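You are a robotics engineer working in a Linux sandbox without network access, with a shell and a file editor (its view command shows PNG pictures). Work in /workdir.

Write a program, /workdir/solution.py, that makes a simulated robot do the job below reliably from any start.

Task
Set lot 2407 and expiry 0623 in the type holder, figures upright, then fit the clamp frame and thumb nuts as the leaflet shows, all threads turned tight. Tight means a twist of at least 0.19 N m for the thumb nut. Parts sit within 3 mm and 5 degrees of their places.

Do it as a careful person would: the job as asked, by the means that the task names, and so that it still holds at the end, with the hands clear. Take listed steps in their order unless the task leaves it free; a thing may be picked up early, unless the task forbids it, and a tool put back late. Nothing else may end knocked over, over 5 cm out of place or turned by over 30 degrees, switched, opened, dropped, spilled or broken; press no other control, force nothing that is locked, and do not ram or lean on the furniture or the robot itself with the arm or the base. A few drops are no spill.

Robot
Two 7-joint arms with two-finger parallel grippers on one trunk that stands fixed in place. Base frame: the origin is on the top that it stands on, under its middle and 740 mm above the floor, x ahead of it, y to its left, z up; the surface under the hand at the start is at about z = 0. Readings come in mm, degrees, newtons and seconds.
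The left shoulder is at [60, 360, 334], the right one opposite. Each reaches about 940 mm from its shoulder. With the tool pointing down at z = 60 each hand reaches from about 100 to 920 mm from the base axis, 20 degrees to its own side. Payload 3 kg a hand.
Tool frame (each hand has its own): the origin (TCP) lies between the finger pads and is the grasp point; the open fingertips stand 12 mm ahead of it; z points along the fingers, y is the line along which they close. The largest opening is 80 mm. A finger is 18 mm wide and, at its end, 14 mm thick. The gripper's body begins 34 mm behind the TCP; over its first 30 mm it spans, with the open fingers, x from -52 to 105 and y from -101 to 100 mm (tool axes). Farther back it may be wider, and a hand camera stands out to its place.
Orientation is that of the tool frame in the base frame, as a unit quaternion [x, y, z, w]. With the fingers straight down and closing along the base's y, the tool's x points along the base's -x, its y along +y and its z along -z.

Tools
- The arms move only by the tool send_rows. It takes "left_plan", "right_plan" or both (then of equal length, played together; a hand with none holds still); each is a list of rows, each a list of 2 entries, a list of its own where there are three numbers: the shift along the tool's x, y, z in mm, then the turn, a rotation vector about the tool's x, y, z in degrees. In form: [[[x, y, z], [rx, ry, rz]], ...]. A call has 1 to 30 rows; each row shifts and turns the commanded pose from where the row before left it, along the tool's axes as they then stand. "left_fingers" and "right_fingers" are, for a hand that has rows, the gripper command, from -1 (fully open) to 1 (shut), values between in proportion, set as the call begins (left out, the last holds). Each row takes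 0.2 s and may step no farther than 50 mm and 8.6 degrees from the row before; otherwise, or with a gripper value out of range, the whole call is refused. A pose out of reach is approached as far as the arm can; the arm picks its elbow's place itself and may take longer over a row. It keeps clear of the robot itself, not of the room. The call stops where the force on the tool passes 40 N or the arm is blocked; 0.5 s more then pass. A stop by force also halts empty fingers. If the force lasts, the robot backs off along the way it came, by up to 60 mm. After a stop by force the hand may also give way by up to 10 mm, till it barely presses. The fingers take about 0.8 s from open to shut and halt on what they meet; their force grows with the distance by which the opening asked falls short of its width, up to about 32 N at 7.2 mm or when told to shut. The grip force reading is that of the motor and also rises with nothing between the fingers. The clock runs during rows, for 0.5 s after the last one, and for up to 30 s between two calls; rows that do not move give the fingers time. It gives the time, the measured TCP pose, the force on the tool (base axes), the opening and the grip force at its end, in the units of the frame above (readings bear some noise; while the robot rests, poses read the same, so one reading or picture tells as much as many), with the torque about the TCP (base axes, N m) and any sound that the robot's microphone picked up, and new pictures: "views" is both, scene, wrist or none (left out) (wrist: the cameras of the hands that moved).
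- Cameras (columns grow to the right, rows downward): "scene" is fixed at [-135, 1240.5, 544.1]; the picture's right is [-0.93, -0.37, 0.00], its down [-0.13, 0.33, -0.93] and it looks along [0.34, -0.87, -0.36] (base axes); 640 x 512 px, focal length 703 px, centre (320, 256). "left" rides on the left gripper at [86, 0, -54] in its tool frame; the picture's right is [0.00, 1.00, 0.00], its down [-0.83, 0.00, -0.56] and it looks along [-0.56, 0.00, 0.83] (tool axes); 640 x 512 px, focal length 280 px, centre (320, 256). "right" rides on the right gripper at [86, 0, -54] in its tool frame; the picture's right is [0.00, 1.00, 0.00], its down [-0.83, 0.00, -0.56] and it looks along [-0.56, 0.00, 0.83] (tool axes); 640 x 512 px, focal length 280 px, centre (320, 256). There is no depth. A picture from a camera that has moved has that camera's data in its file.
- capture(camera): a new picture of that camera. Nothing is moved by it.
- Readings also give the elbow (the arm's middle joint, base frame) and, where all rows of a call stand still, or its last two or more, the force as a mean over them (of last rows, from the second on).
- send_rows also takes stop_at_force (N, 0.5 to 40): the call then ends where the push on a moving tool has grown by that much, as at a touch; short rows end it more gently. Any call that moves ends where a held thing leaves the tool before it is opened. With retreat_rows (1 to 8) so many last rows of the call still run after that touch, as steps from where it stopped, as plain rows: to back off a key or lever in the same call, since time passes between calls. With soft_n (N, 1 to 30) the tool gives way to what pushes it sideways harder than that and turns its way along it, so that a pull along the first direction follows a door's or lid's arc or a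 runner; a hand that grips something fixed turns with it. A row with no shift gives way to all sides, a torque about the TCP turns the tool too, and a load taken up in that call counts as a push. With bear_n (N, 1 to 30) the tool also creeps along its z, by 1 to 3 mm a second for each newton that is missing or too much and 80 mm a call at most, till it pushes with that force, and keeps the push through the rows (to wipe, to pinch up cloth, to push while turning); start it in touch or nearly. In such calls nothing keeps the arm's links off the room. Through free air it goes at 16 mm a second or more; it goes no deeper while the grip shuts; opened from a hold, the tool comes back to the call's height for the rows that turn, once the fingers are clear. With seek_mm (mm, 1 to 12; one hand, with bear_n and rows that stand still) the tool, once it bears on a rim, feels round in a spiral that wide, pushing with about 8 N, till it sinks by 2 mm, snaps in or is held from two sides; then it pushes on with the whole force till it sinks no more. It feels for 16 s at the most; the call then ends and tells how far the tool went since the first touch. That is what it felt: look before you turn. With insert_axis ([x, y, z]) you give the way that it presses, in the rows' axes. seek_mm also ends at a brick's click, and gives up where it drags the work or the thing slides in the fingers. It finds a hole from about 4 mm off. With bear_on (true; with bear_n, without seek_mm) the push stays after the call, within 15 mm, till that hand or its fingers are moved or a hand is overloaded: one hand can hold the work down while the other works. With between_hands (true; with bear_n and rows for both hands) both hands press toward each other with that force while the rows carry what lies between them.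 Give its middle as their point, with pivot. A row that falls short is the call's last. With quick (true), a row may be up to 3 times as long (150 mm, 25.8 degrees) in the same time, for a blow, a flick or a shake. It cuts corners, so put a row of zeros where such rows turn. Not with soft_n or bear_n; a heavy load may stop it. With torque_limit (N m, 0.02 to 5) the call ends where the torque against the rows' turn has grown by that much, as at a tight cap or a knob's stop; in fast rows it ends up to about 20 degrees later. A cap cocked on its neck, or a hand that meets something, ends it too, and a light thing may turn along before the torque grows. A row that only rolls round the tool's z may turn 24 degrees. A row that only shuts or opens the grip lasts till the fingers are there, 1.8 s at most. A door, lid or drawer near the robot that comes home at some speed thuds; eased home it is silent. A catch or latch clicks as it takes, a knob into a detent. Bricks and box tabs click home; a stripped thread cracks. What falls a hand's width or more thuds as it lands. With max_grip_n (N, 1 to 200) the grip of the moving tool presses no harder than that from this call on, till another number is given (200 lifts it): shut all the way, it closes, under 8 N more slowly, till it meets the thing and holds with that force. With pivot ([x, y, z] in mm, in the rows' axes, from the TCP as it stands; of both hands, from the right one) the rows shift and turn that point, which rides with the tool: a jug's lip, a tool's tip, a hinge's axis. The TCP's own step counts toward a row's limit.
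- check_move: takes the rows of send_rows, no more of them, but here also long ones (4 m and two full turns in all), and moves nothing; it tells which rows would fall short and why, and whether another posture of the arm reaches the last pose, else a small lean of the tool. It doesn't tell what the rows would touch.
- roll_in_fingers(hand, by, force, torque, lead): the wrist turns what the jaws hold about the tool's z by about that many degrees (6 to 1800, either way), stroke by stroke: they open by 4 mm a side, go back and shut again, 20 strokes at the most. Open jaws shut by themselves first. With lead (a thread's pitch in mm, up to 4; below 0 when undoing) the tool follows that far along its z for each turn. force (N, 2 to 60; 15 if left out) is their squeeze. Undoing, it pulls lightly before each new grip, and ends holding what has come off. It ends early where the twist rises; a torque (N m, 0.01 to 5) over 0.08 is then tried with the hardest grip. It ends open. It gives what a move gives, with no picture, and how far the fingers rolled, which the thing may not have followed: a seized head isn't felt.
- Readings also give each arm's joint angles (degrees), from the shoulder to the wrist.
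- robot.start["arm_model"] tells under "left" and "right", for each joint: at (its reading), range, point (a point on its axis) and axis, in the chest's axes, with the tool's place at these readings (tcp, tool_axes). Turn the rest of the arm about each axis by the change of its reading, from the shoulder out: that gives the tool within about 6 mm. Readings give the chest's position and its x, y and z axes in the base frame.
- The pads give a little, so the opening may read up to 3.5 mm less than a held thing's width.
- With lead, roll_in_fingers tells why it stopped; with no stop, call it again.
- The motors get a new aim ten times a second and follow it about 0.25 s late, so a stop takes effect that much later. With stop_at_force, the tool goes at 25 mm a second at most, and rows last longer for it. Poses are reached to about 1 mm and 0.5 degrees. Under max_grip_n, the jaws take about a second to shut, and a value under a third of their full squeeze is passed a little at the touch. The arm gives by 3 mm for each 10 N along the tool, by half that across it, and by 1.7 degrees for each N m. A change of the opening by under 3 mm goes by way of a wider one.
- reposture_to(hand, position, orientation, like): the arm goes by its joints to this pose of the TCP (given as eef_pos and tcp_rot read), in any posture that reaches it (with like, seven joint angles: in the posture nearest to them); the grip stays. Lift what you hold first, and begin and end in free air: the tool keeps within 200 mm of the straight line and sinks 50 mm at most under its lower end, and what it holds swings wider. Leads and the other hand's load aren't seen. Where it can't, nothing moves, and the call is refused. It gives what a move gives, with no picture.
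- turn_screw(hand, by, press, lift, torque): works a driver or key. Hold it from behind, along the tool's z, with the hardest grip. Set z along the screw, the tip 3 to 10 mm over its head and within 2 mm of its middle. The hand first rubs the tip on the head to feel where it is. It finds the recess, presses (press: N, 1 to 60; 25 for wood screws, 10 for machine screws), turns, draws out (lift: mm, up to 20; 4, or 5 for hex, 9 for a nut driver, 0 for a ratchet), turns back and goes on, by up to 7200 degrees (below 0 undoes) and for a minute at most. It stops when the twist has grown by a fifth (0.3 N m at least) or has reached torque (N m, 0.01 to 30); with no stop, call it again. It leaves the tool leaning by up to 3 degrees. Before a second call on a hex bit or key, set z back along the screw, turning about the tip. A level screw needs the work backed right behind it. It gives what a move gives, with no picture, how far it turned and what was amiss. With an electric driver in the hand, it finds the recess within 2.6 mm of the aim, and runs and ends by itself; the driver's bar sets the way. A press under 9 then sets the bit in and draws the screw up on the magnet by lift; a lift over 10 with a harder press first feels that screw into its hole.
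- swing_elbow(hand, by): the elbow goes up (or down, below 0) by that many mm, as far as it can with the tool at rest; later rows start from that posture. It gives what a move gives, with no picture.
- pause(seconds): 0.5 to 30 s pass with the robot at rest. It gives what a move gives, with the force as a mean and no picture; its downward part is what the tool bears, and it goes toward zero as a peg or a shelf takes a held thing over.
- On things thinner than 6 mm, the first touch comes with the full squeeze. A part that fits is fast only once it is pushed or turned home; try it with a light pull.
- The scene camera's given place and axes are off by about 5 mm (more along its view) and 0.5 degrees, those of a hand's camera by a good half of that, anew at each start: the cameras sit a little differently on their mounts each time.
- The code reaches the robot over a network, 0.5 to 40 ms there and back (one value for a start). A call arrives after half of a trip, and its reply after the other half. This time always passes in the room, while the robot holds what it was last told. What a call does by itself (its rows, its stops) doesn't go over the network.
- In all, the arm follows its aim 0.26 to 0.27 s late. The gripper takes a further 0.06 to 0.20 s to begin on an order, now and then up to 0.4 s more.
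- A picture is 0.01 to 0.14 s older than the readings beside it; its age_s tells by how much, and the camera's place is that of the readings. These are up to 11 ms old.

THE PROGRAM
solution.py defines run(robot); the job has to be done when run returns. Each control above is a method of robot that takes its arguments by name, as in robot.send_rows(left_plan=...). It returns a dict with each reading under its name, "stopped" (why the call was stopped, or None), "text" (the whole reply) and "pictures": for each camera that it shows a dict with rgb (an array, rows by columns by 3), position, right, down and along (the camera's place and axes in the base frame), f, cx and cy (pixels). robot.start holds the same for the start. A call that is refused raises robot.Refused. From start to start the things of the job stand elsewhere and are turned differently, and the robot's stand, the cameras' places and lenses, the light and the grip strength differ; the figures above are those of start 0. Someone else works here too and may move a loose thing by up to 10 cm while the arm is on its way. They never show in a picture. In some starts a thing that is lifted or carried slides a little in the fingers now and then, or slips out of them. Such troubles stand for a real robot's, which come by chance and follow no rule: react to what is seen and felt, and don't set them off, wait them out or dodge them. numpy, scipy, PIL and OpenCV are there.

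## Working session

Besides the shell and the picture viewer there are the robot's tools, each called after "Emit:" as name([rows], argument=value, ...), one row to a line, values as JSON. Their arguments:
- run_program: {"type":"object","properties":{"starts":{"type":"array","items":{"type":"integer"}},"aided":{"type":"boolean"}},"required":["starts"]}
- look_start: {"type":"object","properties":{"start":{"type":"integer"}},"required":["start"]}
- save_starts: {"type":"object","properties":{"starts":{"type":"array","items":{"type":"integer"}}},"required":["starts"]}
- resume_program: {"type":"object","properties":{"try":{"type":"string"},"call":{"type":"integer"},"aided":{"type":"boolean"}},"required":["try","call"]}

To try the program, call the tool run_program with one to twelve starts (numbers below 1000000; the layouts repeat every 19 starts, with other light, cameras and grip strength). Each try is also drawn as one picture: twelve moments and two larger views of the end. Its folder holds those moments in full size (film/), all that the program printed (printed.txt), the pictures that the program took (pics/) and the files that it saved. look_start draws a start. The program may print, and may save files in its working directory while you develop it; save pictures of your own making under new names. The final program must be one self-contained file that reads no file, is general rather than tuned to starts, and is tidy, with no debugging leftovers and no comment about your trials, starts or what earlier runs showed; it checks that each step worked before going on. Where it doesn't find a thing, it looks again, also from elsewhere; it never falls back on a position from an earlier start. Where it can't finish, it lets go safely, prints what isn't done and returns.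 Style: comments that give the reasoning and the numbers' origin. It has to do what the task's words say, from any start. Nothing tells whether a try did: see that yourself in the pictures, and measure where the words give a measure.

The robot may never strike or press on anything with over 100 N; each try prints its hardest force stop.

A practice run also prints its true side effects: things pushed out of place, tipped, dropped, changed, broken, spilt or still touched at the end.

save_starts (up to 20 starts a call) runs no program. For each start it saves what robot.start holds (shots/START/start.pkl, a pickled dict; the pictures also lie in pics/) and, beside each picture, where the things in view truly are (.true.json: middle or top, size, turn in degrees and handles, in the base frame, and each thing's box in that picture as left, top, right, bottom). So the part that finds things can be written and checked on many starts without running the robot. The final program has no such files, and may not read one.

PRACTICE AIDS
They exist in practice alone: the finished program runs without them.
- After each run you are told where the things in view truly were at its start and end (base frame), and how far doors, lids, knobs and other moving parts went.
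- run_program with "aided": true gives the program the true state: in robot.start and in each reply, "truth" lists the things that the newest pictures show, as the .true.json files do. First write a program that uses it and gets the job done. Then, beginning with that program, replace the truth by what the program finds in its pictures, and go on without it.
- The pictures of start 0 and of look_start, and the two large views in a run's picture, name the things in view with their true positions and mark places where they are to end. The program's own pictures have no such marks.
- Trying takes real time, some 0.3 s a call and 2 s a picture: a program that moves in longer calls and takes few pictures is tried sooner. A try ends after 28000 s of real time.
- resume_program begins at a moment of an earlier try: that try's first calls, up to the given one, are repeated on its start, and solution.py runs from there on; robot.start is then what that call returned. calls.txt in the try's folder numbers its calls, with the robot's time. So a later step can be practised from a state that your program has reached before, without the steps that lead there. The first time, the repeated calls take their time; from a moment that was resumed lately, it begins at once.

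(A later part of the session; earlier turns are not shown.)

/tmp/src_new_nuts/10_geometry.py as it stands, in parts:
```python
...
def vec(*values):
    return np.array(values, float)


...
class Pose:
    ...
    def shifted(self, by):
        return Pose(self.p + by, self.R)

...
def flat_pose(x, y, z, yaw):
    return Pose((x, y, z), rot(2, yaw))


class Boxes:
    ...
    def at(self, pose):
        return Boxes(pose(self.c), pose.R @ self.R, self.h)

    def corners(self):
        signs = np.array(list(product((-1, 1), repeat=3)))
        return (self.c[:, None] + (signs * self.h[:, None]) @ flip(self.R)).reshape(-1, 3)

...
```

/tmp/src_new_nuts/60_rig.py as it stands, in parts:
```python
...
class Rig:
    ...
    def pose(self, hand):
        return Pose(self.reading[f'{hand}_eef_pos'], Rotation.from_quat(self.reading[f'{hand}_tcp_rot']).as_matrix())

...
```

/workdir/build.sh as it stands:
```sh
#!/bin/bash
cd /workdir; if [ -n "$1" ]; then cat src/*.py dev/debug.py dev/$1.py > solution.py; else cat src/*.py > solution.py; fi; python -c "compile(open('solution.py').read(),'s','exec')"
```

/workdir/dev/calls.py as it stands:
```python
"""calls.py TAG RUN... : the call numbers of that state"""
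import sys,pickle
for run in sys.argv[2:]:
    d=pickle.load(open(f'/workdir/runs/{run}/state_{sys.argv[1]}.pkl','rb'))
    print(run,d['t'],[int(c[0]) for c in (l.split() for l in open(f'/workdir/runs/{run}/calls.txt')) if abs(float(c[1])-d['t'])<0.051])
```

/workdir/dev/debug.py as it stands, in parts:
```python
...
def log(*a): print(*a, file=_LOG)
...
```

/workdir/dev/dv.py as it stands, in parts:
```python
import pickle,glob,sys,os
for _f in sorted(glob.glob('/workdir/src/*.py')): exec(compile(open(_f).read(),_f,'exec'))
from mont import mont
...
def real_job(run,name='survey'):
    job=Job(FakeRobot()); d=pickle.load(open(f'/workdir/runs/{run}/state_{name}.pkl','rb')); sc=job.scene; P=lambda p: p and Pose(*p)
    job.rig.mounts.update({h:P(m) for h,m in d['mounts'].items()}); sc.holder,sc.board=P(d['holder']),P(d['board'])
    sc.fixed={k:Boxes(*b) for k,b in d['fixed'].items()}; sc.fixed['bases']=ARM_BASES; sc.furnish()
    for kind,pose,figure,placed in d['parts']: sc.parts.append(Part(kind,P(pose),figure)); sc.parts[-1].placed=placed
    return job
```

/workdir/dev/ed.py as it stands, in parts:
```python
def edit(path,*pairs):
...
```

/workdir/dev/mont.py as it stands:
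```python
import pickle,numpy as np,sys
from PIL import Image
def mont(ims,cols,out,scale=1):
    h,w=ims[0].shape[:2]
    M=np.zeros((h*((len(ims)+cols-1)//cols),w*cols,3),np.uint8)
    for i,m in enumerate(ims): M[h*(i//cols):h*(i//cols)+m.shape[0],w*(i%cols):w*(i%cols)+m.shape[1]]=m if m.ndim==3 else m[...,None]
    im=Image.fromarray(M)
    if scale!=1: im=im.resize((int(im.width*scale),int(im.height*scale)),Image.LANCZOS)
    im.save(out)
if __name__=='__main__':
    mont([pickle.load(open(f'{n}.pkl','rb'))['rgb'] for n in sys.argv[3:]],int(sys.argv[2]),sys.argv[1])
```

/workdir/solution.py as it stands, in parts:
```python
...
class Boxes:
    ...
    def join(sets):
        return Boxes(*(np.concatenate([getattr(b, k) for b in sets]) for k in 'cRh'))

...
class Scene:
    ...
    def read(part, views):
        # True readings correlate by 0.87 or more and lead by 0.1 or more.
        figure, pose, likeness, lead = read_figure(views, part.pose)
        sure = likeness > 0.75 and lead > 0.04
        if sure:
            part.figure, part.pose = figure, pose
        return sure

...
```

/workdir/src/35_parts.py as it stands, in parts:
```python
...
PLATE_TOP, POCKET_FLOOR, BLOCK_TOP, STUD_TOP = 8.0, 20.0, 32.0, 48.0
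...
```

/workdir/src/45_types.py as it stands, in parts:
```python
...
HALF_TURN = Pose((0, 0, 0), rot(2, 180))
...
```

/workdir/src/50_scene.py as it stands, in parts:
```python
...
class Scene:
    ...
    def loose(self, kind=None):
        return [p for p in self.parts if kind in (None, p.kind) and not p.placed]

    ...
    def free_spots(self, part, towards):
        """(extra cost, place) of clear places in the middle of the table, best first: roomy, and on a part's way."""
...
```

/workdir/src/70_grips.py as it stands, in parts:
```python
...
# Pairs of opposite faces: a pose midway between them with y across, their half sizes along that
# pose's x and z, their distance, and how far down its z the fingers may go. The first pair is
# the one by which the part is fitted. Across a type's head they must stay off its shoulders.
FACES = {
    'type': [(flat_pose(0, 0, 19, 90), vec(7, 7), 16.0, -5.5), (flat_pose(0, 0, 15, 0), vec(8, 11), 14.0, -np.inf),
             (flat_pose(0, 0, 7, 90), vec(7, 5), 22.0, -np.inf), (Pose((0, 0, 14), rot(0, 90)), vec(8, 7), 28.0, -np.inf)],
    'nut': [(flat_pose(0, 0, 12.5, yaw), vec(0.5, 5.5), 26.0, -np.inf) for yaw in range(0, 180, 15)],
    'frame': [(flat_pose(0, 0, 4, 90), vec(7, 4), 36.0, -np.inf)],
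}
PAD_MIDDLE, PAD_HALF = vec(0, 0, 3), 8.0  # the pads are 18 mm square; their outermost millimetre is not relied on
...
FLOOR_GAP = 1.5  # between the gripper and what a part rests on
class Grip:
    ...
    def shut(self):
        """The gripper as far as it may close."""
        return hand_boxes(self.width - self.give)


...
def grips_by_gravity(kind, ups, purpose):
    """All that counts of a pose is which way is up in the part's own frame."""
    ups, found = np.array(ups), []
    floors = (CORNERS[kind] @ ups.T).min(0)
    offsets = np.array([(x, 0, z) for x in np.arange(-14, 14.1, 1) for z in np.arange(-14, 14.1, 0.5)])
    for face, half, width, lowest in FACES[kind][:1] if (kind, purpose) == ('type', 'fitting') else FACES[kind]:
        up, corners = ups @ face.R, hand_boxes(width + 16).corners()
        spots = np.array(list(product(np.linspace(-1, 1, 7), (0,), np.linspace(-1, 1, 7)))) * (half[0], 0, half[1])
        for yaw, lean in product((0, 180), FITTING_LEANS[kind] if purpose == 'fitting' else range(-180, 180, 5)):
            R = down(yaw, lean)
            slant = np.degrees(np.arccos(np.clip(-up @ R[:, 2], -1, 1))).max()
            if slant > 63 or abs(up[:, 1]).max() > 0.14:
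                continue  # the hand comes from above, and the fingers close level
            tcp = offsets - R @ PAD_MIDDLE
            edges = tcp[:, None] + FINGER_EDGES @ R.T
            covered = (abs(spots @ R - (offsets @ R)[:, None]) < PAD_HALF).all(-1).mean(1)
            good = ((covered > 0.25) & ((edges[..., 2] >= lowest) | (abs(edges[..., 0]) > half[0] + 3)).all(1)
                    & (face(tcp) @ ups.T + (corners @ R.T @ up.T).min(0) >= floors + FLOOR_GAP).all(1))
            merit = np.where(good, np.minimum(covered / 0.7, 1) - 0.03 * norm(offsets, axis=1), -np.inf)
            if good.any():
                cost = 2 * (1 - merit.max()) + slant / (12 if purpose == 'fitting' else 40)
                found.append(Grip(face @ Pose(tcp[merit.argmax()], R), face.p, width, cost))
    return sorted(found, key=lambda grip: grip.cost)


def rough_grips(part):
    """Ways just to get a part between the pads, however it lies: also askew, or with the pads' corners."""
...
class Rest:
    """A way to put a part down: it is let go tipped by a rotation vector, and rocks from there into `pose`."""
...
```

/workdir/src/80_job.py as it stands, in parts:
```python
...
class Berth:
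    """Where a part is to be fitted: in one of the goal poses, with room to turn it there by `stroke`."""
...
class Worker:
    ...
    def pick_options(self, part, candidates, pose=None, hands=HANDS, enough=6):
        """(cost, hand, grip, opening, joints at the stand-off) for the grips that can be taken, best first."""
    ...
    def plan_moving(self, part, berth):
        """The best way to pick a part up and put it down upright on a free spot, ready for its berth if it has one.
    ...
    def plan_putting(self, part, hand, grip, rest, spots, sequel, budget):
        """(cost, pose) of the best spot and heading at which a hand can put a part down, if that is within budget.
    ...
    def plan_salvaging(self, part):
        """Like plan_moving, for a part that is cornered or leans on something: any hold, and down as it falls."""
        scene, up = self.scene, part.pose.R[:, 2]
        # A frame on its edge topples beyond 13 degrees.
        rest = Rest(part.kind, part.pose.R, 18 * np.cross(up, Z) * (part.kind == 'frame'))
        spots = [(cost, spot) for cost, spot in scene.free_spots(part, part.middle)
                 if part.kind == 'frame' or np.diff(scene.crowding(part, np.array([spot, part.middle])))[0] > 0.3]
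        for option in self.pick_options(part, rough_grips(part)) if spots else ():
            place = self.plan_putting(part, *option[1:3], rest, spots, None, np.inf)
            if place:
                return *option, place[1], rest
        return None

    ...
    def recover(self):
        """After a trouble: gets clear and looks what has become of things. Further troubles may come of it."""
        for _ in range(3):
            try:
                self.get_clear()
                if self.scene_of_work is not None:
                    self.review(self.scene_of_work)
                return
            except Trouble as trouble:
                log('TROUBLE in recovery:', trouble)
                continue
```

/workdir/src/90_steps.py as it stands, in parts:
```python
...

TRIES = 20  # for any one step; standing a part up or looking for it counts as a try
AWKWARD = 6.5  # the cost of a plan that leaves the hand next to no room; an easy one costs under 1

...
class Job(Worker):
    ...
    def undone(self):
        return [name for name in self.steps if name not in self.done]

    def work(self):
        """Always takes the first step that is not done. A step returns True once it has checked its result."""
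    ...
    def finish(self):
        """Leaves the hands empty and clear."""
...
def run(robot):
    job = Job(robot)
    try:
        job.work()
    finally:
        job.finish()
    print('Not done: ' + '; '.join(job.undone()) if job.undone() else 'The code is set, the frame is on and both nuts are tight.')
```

View /tmp/a.png

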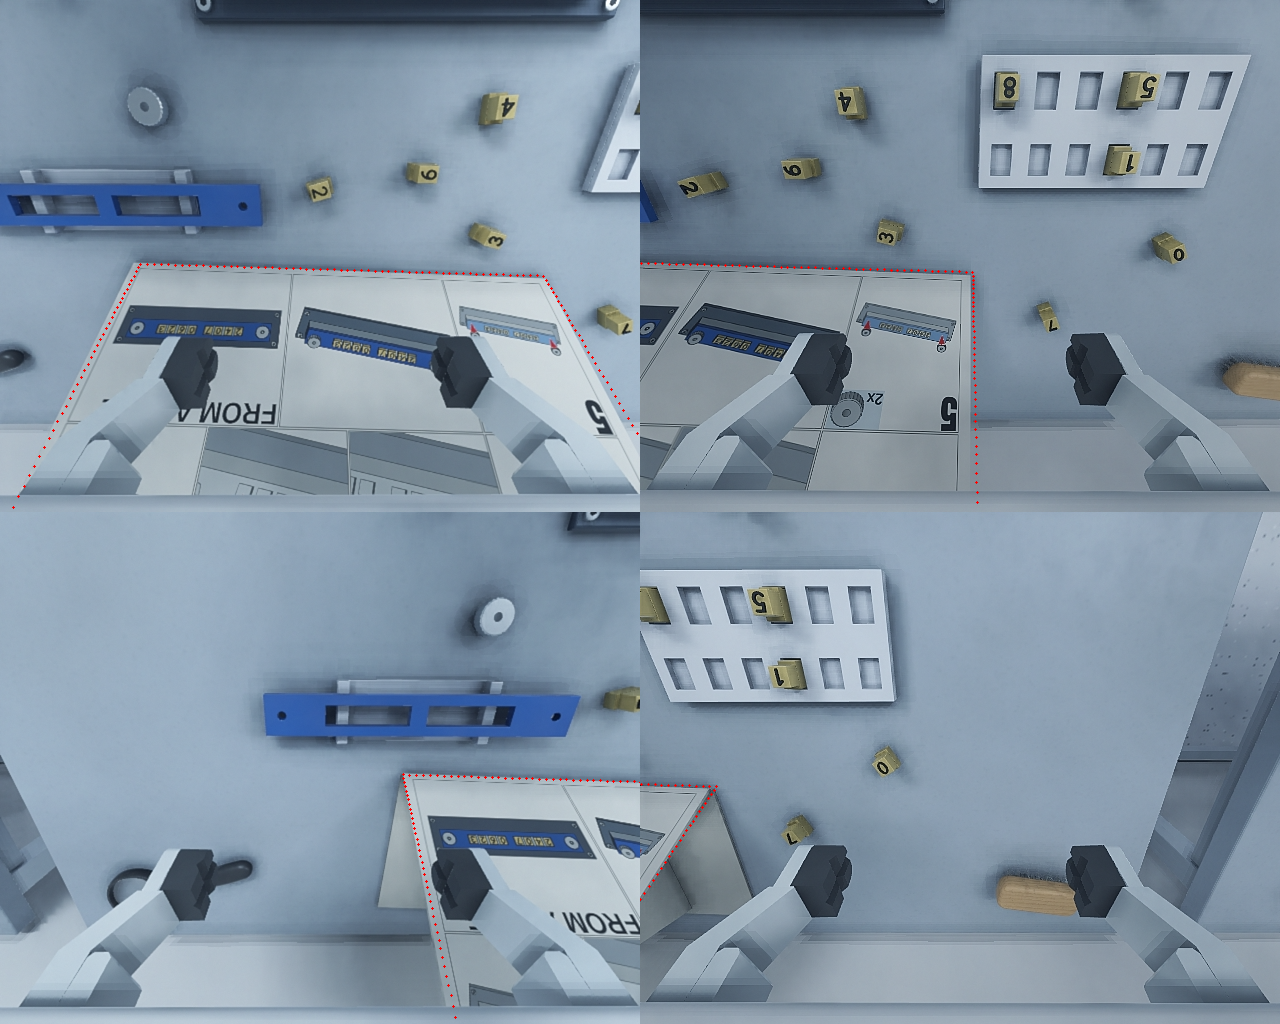

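```bash
cd /workdir && cat > /tmp/t6.py <<'E'
import sys; sys.path.insert(0,'/workdir/dev')
from dv import *
job=real_job('043_start90','before2'); sc=job.scene
p=sc.loose('frame')[0]
opts=job.pick_options(p,rough_grips(p))
for o in opts: print(o[0],o[1],o[2].centre,o[2].tool.p,o[2].tool.R[:,2],o[3])
spots=sc.free_spots(p,p.middle); print(spots)
rest=Rest('frame',p.pose.R)
for o in opts[:3]: print(job.plan_putting(p,*o[1:3],rest,spots,None,np.inf))
job=real_job('031_start71','frame'); sc=job.scene;p=sc.loose('frame')[0]; print(p.pose.p, job.plan_salvaging(p))
E
python /tmp/t6.py; grep -a "TROUBLE\|UNDONE" runs/031_start71/log.txt | sort | uniq -c | cut -c1-200
```

```text
11.232787160178884 right [  0. -40.   4.] [  0. -40.   7.] [ 0.  0. -1.] 53.800000000000054
11.486808575889821 left [  0. -40.   4.] [  0. -40.   7.] [ 0.  0. -1.] 53.800000000000054
11.710272644383416 right [  0. -40.   4.] [  0.   -40.52   6.95] [-0.    0.17 -0.98] 53.800000000000054
12.145625807016055 right [  0. -40.   4.] [ -0.   -41.03   6.82] [-0.    0.34 -0.94] 53.800000000000054
12.22967667175628 right [  0. -40.   4.] [  0. -40.  11.] [ 0.  0. -1.] 53.800000000000054
12.256025807016048 right [  0. -40.   4.] [ -0.   -41.03   6.82] [-0.    0.34 -0.94] 53.800000000000026
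12.472049837103546 left [  0. -40.   4.] [  0. -40.  11.] [ 0.  0. -1.] 53.800000000000054
[(np.float64(0.0), array([ 325., -255.,    0.])), (np.float64(0.43576483711513303), array([ 355., -165.,    0.])), (np.float64(0.5344048116367506), array([ 340., -315.,    0.])), (np.float64(0.6524200218811), array([ 370., -420.,    0.])), (np.float64(0.9310326794867856), array([ 355., -105.,    0.])), (np.float64(1.5043782142566515), array([355., -45.,   0.])), (np.float64(1.723737987237011), array([ 430., -420.,    0.])), (np.float64(1.8694876398916387), array([ 220., -420.,    0.])), (np.float64(2.0882423397408973), array([355.,  15.,   0.])), (np.float64(2.200176093486), array([ 205., -360.,    0.]))]
None
None
None
      3 TROUBLE stopped (left hand): the held thing left the tool; the commanded pose is now the measured one
      1 TROUBLE the type is not where it was
     19 TROUBLE there is no way to take hold of the type
      1 UNDONE ['figure 2 in pocket 7', 'figure 3 in pocket 8', 'proofreading the code', 'the clamp frame', 'the thumb nut at the LOT end', 'the thumb nut at the EXP end']Traceback (most recent call last):
  File "/tmp/t6.py", line 10, in <module>
    job=real_job('031_start71','frame'); sc=job.scene;p=sc.loose('frame')[0]; print(p.pose.p, job.plan_salvaging(p))
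  File "/workdir/dev/dv.py", line 61, in real_job
    job=Job(FakeRobot()); d=pickle.load(open(f'/workdir/runs/{run}/state_{name}.pkl','rb')); sc=job.scene; P=lambda p: p and Pose(*p)
                                        ~~~~^^^^^^^^^^^^^^^^^^^^^^^^^^^^^^^^^^^^^^^^^^^^^^
FileNotFoundError: [Errno 2] No such file or directory: '/workdir/runs/031_start71/state_frame.pkl'
```

```bash
cd /workdir && python - <<'E'
import sys; sys.path.insert(0,'dev')
from ed import edit
edit('70_grips.py',
("""    'frame': [(flat_pose(0, 0, 4, 90), vec(7, 4), 36.0, -np.inf)],
""","""    'frame': [(flat_pose(0, y, 4, 90), vec(7, 4), 36.0, -np.inf) for y in (0, -15, 15, -30, 30, -45, 45)],
"""),
("""FACES[kind][:1] if (kind, purpose) == ('type', 'fitting') else FACES[kind]:""","""FACES[kind][:1] if purpose == 'fitting' and kind != 'nut' else FACES[kind]:"""),
("""                cost = 2 * (1 - merit.max()) + slant / (12 if purpose == 'fitting' else 40)
""","""                cost = 2 * (1 - merit.max()) + slant / (12 if purpose == 'fitting' else 40) + norm(face.p[:2]) / 15
"""),
("""# pose's x and z, their distance, and how far down its z the fingers may go. The first pair is
# the one by which the part is fitted. Across a type's head they must stay off its shoulders.
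""","""# pose's x and z, their distance, and how far down its z the fingers may go: across a type's head
# they must stay off its shoulders. A type or the frame is fitted by its first pair.
"""))
edit('80_job.py',("""        for option in self.pick_options(part, rough_grips(part)) if spots else ():
""","""        off_the_table = (grip for grip in rough_grips(part) if grip.shut.at(rest.let_go @ grip.tool).corners()[:, 2].min() > FLOOR_GAP)
        for option in self.pick_options(part, off_the_table) if spots else ():
"""))
E
cat > /tmp/t6.py <<'E'
import sys; sys.path.insert(0,'/workdir/dev')
from dv import *
import time
job=real_job('043_start90','frame'); sc=job.scene
p=sc.loose('frame')[0]
seat=sc.holder.shifted(BLOCK_TOP*Z); berth=Berth(job.rig,'frame',[seat,seat@HALF_TURN])
for f in (lambda:job.plan_moving(p,berth),lambda:job.plan_salvaging(p)):
    t=time.time(); o=f(); print(o and (o[0],o[1],o[2].centre,o[2].tool.p,o[2].tool.R[:,2],o[3],o[5].p,o[5].yaw),time.time()-t)
E
python /tmp/t6.py; python dev/calls.py frame 043_start90; grep -a -B12 -A8 "did not close" runs/043_start90/log.txt | cut -c1-200
```

```text
(np.float64(4.5584744973246325), 'right', array([  0., -45.,   4.]), array([  0. , -45. ,  13.5]), array([ 0.,  0., -1.]), 52.0, array([355., -90.,   0.]), np.float64(180.0)) 1.5879592895507812
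(np.float64(13.102085551525473), 'right', array([  0., -40.,   4.]), array([  0. , -40. ,  14.5]), array([ 0.,  0., -1.]), np.float64(53.800000000000054), array([ 340., -405.,    0.]), np.float64(90.0)) 0.34860920906066895
043_start90 420.9 [218]
   offset [0.21 0.28 0.16]
   offset [0.21 0.28 0.16]
   offset [0.21 0.28 0.16]
#134 photo 31 left t297.5
sits type 6 0.91 [-0.03 -0.   -0.54] [-0.   -0.02  0.02] 0.5
== figure 2 in pocket 7
fit plans 1.5 left [173.  64.  13.] lean 0
REFUSED reposture_to [ -8.  36.  70. 145. -67.  41. -93.] [-35.  53.  82. 163. -85.  53. -67.] reposture_to was refused: it found no way there; nothing moved
REFUSED reposture_to [-21.  43.  75. 154. -75.  45. -80.] [-35.  53.  82. 163. -85.  53. -67.] reposture_to was refused: it found no way there; nothing moved
#140 photo 32 left t309.7
confirm type 2 0.92 [-0.17 -0.16  0.  ] 0.0
gripped 0.0 24.7 [ 0.32 -0.9   0.4 ]
TROUBLE the fingers did not close on the type as they should
#144 STATE before1 t318.6
#148 photo 33 left t326.1
#150 photo 34 left t329.8
LOOSE frame None [ 423. -296.   18.] [0. 0. 1.]; type 3 [454.  45.  13.] [0. 0. 1.]; nut None [ 347. -246.   12.] [0. 0. 1.]; nut None [ 258. -300.   12.] [0. 0. 1.]; type 2 [158. 142.  13.] [0. 0. 1.
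== figure 2 in pocket 7
fit plans 1.8 right [158. 142.  13.] lean 0
#155 photo 35 right t342.1
confirm type 2 0.91 [-0.17  0.15  0.  ] 1.2
```

```bash
cd /workdir && ./build.sh faults; echo "STATE='/workdir/runs/043_start90/state_frame.pkl'" >> solution.py
```

```text
(no output)
```

Emit:
resume_program(try="043_start90", call=218, aided=true)

```text
start 90: the program ran to its end; ended at 908 s after 161 calls; force stops 0; side effects: none; picture: runs/044_start90/film.png
truly, at the start (base frame, mm): figure two type middle [410.0, -111.0, 14.0], turned 15.0 degrees; figure four type middle [348.0, 27.0, 14.0], turned -87.0 degrees; figure zero type middle [471.0, 310.0, 14.0], turned 119.0 degrees; figure seven type middle [550.0, 205.0, 14.0], turned -67.0 degrees; figure zero type middle [266.0, 229.0, 14.0], turned 30.0 degrees; figure six type middle [396.0, -24.0, 14.0], turned 179.0 degrees; figure two type middle [173.0, 64.0, 14.0], turned -9.0 degrees; figure three type middle [453.0, 45.0, 14.0], turned 164.0 degrees; blue clamp frame middle [422.0, -296.0, 18.0], turned -90.0 degrees; thumb nut middle [257.0, -301.0, 9.0], turned 106.0 degrees; thumb nut middle [347.0, -245.0, 9.0], turned 163.0 degrees; figure one type middle [390.0, 241.0, 22.0], turned -90.0 degrees; code leaflet middle [590.0, -93.0, 133.0], turned -93.0 degrees; type board middle [365.0, 225.0, 7.0], turned -90.0 degrees; figure five type middle [340.0, 241.0, 22.0], turned -90.0 degrees; figure eight type middle [340.0, 145.0, 22.0], turned -90.0 degrees
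truly, at the end (base frame, mm): figure two type middle [260.0, 23.0, 34.0], turned -90.0 degrees; figure four type middle [260.0, 4.0, 34.0], turned -90.0 degrees; figure zero type middle [260.0, -15.0, 34.0], turned 90.0 degrees; figure seven type middle [260.0, -35.0, 34.0], turned -90.0 degrees; figure zero type middle [260.0, -65.0, 34.0], turned 90.0 degrees; figure six type middle [260.0, -85.0, 34.0], turned -90.0 degrees; figure two type middle [260.0, -104.0, 34.0], turned -90.0 degrees; figure three type middle [260.0, -122.0, 34.0], turned -90.0 degrees; blue clamp frame middle [260.0, -51.0, 36.0], turned -90.0 degrees; thumb nut middle [260.0, -168.0, 49.0], turned 159.0 degrees; thumb nut middle [260.0, 68.0, 49.0], turned -144.0 degrees
undone [] faults left []
```

```bash
cd /workdir && grep -a -v "photo" runs/044_start90/log.txt | sed -e 's/np.float64//g' | cut -c1-200 | head -24; echo; grep -a "TROUBLE\|LOOSE\|move plan\|in hand\|gripped\|suspect\|close look" runs/043_start78/log.txt | sed -e 's/np.float64//g' -e 's/LOOSE.*; type/LOOSE type/' | cut -c1-170 | head -60
```

```text
STATE []
== the clamp frame
fit plans
move plan frame None [ 422.9  -296.17   18.  ] [0. 0. 1.] ((4.5), 'left', 36, '', array([355., -90.,   0.]), [0, 0], 0)
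confirm frame None 0.67 [-0.48 -0.37  0.  ] -0.2
gripped 35.4 36.1 [-0.07 -0.09 -1.4 ]
in hand frame 0.59 0.72 27 [ 0.08 -0.07  0.26] [ 0.   -0.01 -0.08] 35.4
#205 t457.9 send_rows {'stop_at_force': 3} p [354.5 -44.8  14.8] F [-0.4 -0.1  0.4] T [ 0.03 -0.03 -0.01] gap 35.4 | stopped in row 9 (left hand): the force on the tool changed by as much as was asked
confirm frame None 0.62 [-0.53 -0.34  0.  ] 0.1
== the clamp frame
fit plans 0.3 left [354. -90.   4.] lean 0
confirm frame None 0.69 [ 0.08 -0.45  0.  ] 0.1
gripped 35.7 36.1 [ 0.4  -0.15 -0.4 ]
in hand frame 0.66 0.74 2 [-0.02 -0.11  0.07] [ 0.   -0.4  -0.03] 35.7
   offset [ 0.26 -0.38 -0.27]
   offset [ 0.26 -0.38 -0.27]
   offset [ 0.26 -0.38 -0.27]
sits frame None 0.84 [ 0.39 -1.03 -0.97] [-0.39  0.13  0.13] 1.9
== the thumb nut at the LOT end
fit plans 0.5 left [ 347. -246.   12.] lean 0 0.6 left [ 258. -300.   12.] lean 0
confirm nut None 0.56 [-0.45  0.34  0.  ] -0.0
gripped 24.5 35.3 [ 0.11 -0.32 -0.6 ]
in hand nut 0.57 0.57 2 [ 0.29 -0.1  -0.15] [ 0.   -0.01  0.  ] 24.5
   offset [ 0.31 -0.11  6.55]

gripped 15.3 33.1 [ 0.14  0.16 -0.8 ]
in hand type 0.9 0.9 2 [-0.51 -0.    0.02] [-0. -0.  0.] 15.3
gripped 15.3 33.1 [0.14 0.22 0.17]
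TROUBLE stopped (right hand): the held thing left the tool; the commanded pose is now the measured one
LOOSE type 3 [165. 148.  13.] [0. 0. 1.];
move plan type 4 [199.85 158.6    6.9 ] [-0.05 -1.    0.  ] ((1.4), 'right', 28, '', array([250., 165.,   0.]), [0, 0], 90)
gripped 26.5 33.4 [-0.09  0.44 -0.2 ]
in hand type 0.94 0.94 2 [-0.71  0.03  0.92] [ 0.01  0.   -0.01] 26.5
move plan type 4 [249.96 165.84   6.9 ] [0.49 0.87 0.  ] ((4.7), 'right', 22, '', array([385.,  60.,   0.]), [25, 46], 19)
gripped 21.3 33.0 [-0.21  0.01  0.45]
in hand type 0.79 0.92 152 [-0.55 -0.    3.96] [ 0.    8.36 -0.  ] 21.3
TROUBLE the type is not as it was put down
LOOSE type None [375.  65.   7.] [-0.9  0.5  0. ];
move plan type None [311.32  81.07   6.9 ] [ 0.98 -0.2   0.  ] ((4.7), 'right', 16, '', array([250., 225.,   0.]), [30, 50], 10)
gripped 15.3 33.1 [0.43 0.77 0.1 ]
in hand type 0.93 1.0 2 [0.24 0.   0.56] [ 0.    2.16 -0.  ] 15.3
move plan type None [375.3   65.27   6.9 ] [-0.86  0.51  0.  ] ((6.0), 'left', 22, '', array([370.,  60.,   0.]), [30, 50], 10)
gripped 21.1 33.0 [0.77 0.52 0.25]
in hand type 0.89 0.94 2 [ 0.4  -0.1   1.68] [ 0.01  4.49 -0.01] 21.1
gripped 15.1 32.8 [ 0.07  0.13 -0.1 ]
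TROUBLE stopped in row 7 (left hand): the held thing left the tool; the commanded pose is now the measured one
LOOSE type None [332.  58.  10.] [-0.9  0.2 -0.2];
move plan type None [332.    58.    10.45] [-0.95  0.24 -0.21] ((8.0), 'left', 14, '', array([325., 390.,   0.]), [17, 55], 30)
gripped 13.5 32.7 [ 0.14  0.88 -0.31]
in hand type 0.95 0.95 2 [-2.03  0.    0.86] [-0.  0.  0.] 13.5
gripped 15.2 32.9 [ 0.42  0.79 -0.9 ]
TROUBLE the type has slipped
LOOSE type None [440. 430.   7.] [ 0.7 -0.7  0. ];
move plan type None [439.64 429.92   6.9 ] [ 0.72 -0.69  0.  ] ((4.5), 'left', 16, '', array([400., 390.,   0.]), [35, 55], 0)
gripped 15.0 32.5 [-0.01 -0.18 -0.29]
TROUBLE stopped (left hand): the held thing left the tool; the commanded pose is now the measured one
LOOSE type None [408. 482.  10.] [-0.7  0.6 -0.2];
move plan type None [407.57 482.04  10.45] [-0.74  0.63 -0.21] ((4.8), 'left', 14, '', array([385., 390.,   0.]), [47, 35], 20)
gripped 13.8 32.3 [-0.83  0.1  -0.28]
TROUBLE stopped in row 6 (left hand): the held thing left the tool; the commanded pose is now the measured one
LOOSE type None [411. 493.  10.] [-0.9  0.4 -0.2];
move plan type None [410.82 492.53  10.45] [-0.89  0.39 -0.21] ((4.6), 'left', 14, '', array([385., 390.,   0.]), [47, 35], 20)
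gripped 13.6 33.4 [-0.08  0.21 -0.5 ]
in hand type 0.86 0.86 2 [-1.52 -0.01  0.34] [ 0. -0. -0.] 13.6
gripped 15.8 33.1 [ 0.04  0.35 -0.1 ]
in hand type 0.92 0.92 2 [-1.43  0.04  0.38] [-0. -0.  0.] 15.8
gripped 15.3 33.2 [ 0.79  0.05 -0.12]
in hand type 0.98 0.98 2 [ 1.68 -0.11  0.57] [-0.  0.  0.] 15.3
gripped 15.7 33.2 [ 0.32  1.46 -0.  ]
in hand type 0.9 0.9 2 [-0.34 -0.06 -0.35] [-0. -0.  0.] 15.7
move plan type 0 [188.48 273.64  13.  ] [0. 0. 1.] ((2.3), 'right', 14, '', array([355.,  60.,   0.]), [20, 20], 0)
gripped 13.7 33.0 [-0.06  0.12 -0.39]
in hand type 0.86 0.86 2 [-0.61  0.08  0.08] [0. 0. 0.] 13.7
gripped 15.3 33.0 [-0.13 -0.22 -0.2 ]
in hand type 0.89 0.89 2 [-0.32  0.14  0.26] [0. 0. 0.] 15.3
gripped 15.7 33.7 [ 0.39 -0.28  0.1 ]
in hand type 0.89 0.89 2 [ 0.35  0.03 -0.16] [ 0. -0.  0.] 15.7
gripped 15.5 33.1 [-0.16 -0.44 -0.3 ]
in hand type 0.92 0.92 2 [-0.65  0.06  3.15] [ 0. -0. -0.] 15.5
gripped 15.7 32.8 [ 0.1  -0.05 -0.3 ]
in hand type 0.91 0.91 2 [-1.34  0.05  0.84] [ 0. -0. -0.] 15.7
gripped 35.4 33.4 [ 0.53 -0.3  -0.2 ]
in hand frame 0.57 0.62 152 [1.04 0.07 0.68] [ 0.   -0.04 -0.04] 35.4
gripped 24.9 33.1 [-0.11  0.31  0.1 ]
in hand nut 0.54 0.54 2 [ 0.05  0.07 -0.09] [ 0.01 -0.01  0.  ] 24.9
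```

```bash
cd /workdir && cp -r src /tmp/src_044 && python - <<'E'
import sys; sys.path.insert(0,'dev')
from ed import edit
edit('80_job.py',("""            except Trouble as trouble:
                log('TROUBLE in recovery:', trouble)
                continue
""","""            except Exception as trouble:
                log('TROUBLE in recovery:', trouble, traceback.format_exc() * (not isinstance(trouble, Trouble)))
                print(f'getting clear: {trouble}')
"""))
edit('90_steps.py',("""TRIES = 20  # for any one step; standing a part up or looking for it counts as a try
""","""TRIES = 40  # for any one step; standing a part up or looking for it counts, so one slip can take four
"""),
("""            except Trouble as trouble:
                print(f'{name}: {trouble}')
                log('TROUBLE', trouble)
""","""            except Exception as trouble:  # not only Trouble: a fit may break down on a poor picture
                print(f'{name}: {trouble}')
                log('TROUBLE', trouble, traceback.format_exc() * (not isinstance(trouble, Trouble)))
"""),
("""            except Trouble as trouble:
                print(f'parking: {trouble}')
""","""            except Exception as trouble:
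                print(f'parking: {trouble}')
"""),
("""    try:
        job.work()
    finally:
        job.finish()
    print('Not done: ' + '; '.join(job.undone()) if job.undone() else 'The code is set, the frame is on and both nuts are tight.')
""","""    job.work()
    job.finish()
    if job.undone():
        print('Not done: ' + '; '.join(job.undone()))
    else:
        print('The code is set, the frame is on and both nuts are tight.')
"""))
E
cat > build.sh <<'E'
#!/bin/bash
cd /workdir
if [ -n "$1" ]; then cat src/*.py dev/debug.py dev/$1.py > solution.py
else python - <<'P'
import glob,re
text='\n\n\n'.join(open(f).read().strip('\n') for f in sorted(glob.glob('src/*.py')))+'\n'
text=re.sub(r'(?m)^ +log\(.*\n','',text)
open('solution.py','w').write(text)
P
fi
python -c "compile(open('solution.py').read(),'s','exec')"
E
./build.sh; wc solution.py; python -m pyflakes solution.py; grep -n "log(" solution.py; awk 'length>125{print FILENAME": "FNR": "length}' solution.py | wc -l; awk 'length>120' solution.py | wc -l
python - <<'E'
import ast,collections,re
src=open('/workdir/solution.py').read(); t=ast.parse(src)
names=collections.Counter(re.findall(r'[A-Za-z_][A-Za-z_0-9]*',src))
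defs=[n.name for n in ast.walk(t) if isinstance(n,(ast.FunctionDef,ast.ClassDef))]
for n in t.body:
    if isinstance(n,ast.Assign):
        for tg in n.targets: defs+= [x.id for x in ast.walk(tg) if isinstance(x,ast.Name)]
print('unused',[d for d in defs if names[d]<2])
for f in ast.walk(t):
    if isinstance(f,ast.FunctionDef):
        st={x.id for x in ast.walk(f) if isinstance(x,ast.Name) and isinstance(x.ctx,ast.Store)}|{a.arg for a in f.args.args}
        ld={x.id for x in ast.walk(f) if isinstance(x,ast.Name) and isinstance(x.ctx,ast.Load)}
        u=st-ld-{'_','self'}
        if u: print(f.name,u)
E
```

```text
  2403  15449 121683 solution.py
384:            slope_down, slope_right = np.gradient(np.log(rgb.mean(2) + 0.1))
932:        dx, dy = np.gradient(np.log(grey + 0.1))
23
41
unused ['run', '__matmul__', '__call__']
python3.13: No module named pyflakes
```

```bash
cd /workdir && awk 'length>120{print FNR": "$0}' solution.py; grep -n "^$" solution.py | awk -F: 'NR>2 && $1==p+1 && p==pp+1{print "3 blanks at "$1} {pp=p;p=$1}'
```

```text
300:     to_others = (cdist(balls[:, moving].reshape(-1, 3), fixed) - fixed_radii).min(1).reshape(len(q), -1) - BALL_RADII[moving]
301:     to_itself = norm(balls[:, wrist, None] - balls[:, None, lower], axis=-1) - BALL_RADII[wrist, None] - BALL_RADII[lower]
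310:     return (norm(balls[:, None] - SHOULDER - BALL_CENTRES[foot], axis=-1) - BALL_RADII[gripper, None] - BALL_RADII[foot]).min()
422: TYPE = Boxes.spanning((-10.3, 10.3, -6.3, 6.3, 0, 1.8), (-10.9, 10.9, -6.9, 6.9, 1.8, 12), (-7.9, 7.9, -6.9, 6.9, 12, 26))
441:            'nut': np.concatenate([r * rot(2, range(0, 360, 15))[:, 0] + z * Z for r, z in ((7, 0), (13, 7.2), (13, 18))])}
447: FULL_HOLDER = Boxes.spanning((-18, 18, -133, 133, 0, 40), (-8, 8, -80, 80, 0, 48), *((-13, 13, y - 13, y + 13, 0, 58) for y in STUDS_Y))
546:     offset = steps[i, k] + (steps[:, 1] - steps[:, 0]) * (before - after) / np.minimum(2 * (before + after - 2 * peak), -1e-6)
629:     x = 8 * robust_fit(lambda x: (np.array(seeming) + 8 * (np.array(slides) @ x[2:] - x[:2])).ravel(), np.zeros(5), 4, 6)
659:         crop = cv2.warpAffine(evidence(view).astype(np.float32), np.c_[np.eye(2), slack - corner], (2 * (half + slack) + 1,) * 2)
660:         crops.append((view, crop / scale, corner, (2 * half + 1,) * 2, np.clip(slides.round().astype(int) + slack, 0, 2 * slack)))
675:         if len(kept) < count and not any(pose.R[:, 2] @ k.R[:, 2] > 0.9 and abs(pose.R[:, 0] @ k.R[:, 0]) > 0.9 for k in kept):
698: TYPE_LEANS = [rot(2, yaw) @ rot(axis, tilt) for axis in (0, 1) for tilt in (28, 58, 125, 152) for yaw in range(0, 360, 15)]
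757:     for turns, freedom, doubt in ((TYPE_RESTS, leeway((3, 3, 1.5), (0, 0, 8)), 0), (TYPE_LEANS, leeway(3, 8), LEANING_DOUBT)):
811:             cv2.polylines(pattern, [np.int32(16 * (np.array(line) * (4, -4) + (22, 28))) for line in lines], False, 0, 7, shift=4)
820:     return figure, pose if way > 0 else pose @ HALF_TURN, scores[figure, way] / weights, (scores[figure, way] - rival) / weights
842: NUT_RINGS = np.concatenate([ring(0, 3.4, 18), ring(0, 7, 24), ring(8, 13, 40), ring(17, 13, 20), ring(18, 12, 40), ring(18, 3.2, 18)])
843: NUT_RIBS = np.concatenate([ring(z, radius, 24, True) for z, radius in ((11, 13), (14.5, 13), (2.3, 7), (4.7, 7))])  # and gleams
889:     return search_poses(views, seed[None], poses, lambda view: grain_parts(view.layer('grain')) * view.layer('table')[..., None], template)
911:             leaning = (refine_nut(views, guess, leeway(2, 10), solids) for guess in unlike(search_nut(views, seed, NUT_LEANS), 5))
949:     seen = view.sample('table', pixels) * (1 - ndimage.map_coordinates(paint(view, brass.grown(2)), np.moveaxis(pixels, -1, 0)[::-1], order=0))
1040:         self.fixed['corners'] = Boxes.spanning((x + 310, 900, y + 480, 900, 0, 40), (x + 270, 900, -900, y - 430, 0, 22))
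1062:                 quality, pose = self.refine('frame', views, pose, leeway(8, (4, 12, 4), guess.R), reaches=(12, 8, 6, 4, 2, 1))
1093:         """Whether the pictures show a part down in its place. Sideways it is held there, but it could stand too high."""
1102:             seeing = [view for view in views if view.shows(corners).mean() > 0.7 and angle_between(view.camera.p - part.middle, Z) < 50
1108:         """Forgets the loose parts that are plainly gone, and adds what is new. The frame goes first: it may hide others."""
1212:         busy = sorted((found for view in views for found in busy_places(view, known, self.brass())), key=lambda found: -found[0])
1224:         return all(norm(point - other) > 16 for other in [*places, *(part.middle for part in self.parts if part.kind != 'frame')])
1235:             if nut.upright and norm((pose.p - seat.p) * (1, 1, 0.2)) < 2.5 and not self.loose('frame') and self.count('frame'):
1492:             stops.append(next(i for i in range(len(way) - 1, 0, -1) if i == stops[-1] + 1 or clear(way[stops[-1]], way[i])))
1588:              (flat_pose(0, 0, 7, 90), vec(7, 5), 22.0, -np.inf), (Pose((0, 0, 14), rot(0, 90)), vec(8, 7), 28.0, -np.inf)],
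1721:         efforts = ((hand, grip, self.effort(hand, grip)) for hand in HANDS for grip in grips(kind, goals[:1], 'fitting'))
1722:         self.ways = sorted(((grip.cost + e[0], hand, grip, e[1]) for hand, grip, e in efforts if e), key=lambda way: way[0])
1809:         room = Boxes.join([others, TYPE.at(pose)]) if part.kind == 'type' else others  # the fingers have to get past its foot too
1845:         for choice in (UPRIGHT[part.kind], [] if part.upright else ON_ITS_SIDE[part.kind] + [Rest(part.kind, part.pose.R)]):
1901:         off_the_table = (grip for grip in rough_grips(part) if grip.shut.at(rest.let_go @ grip.tool).corners()[:, 2].min() > FLOOR_GAP)
1997:             quality, pose = self.scene.refine(kind, [view], view.tool @ start, leeway((3, 0.3, 3), (0.1, loose, 0.1), view.tool.R))
2000:             doubt = 0.008 * (loose + norm(seen(self.grip.centre) - middle)) + 0.002 * norm(rotvec(seen.R @ self.inside.R.T))
2187:                 views[hand] += map(scene.prepare, self.look(scene.holder((0, y, BLOCK_TOP)), 150, facing(yaw, lean), (hand,)))
2200:                     and not self.pick_options(part, grips(part.kind, [part.pose], 'moving'), enough=1) and part.outings < 3]
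2302:         views = [scene.prepare(view) for y in (45, -45) for view in self.look(scene.holder((0, y, 48)), 140, facing(0, 25))]
2307:             part.placed = (scene.sits_at(part, part.pose, views) and scene.read(part, views) and part.figure == CODE[slot]
```

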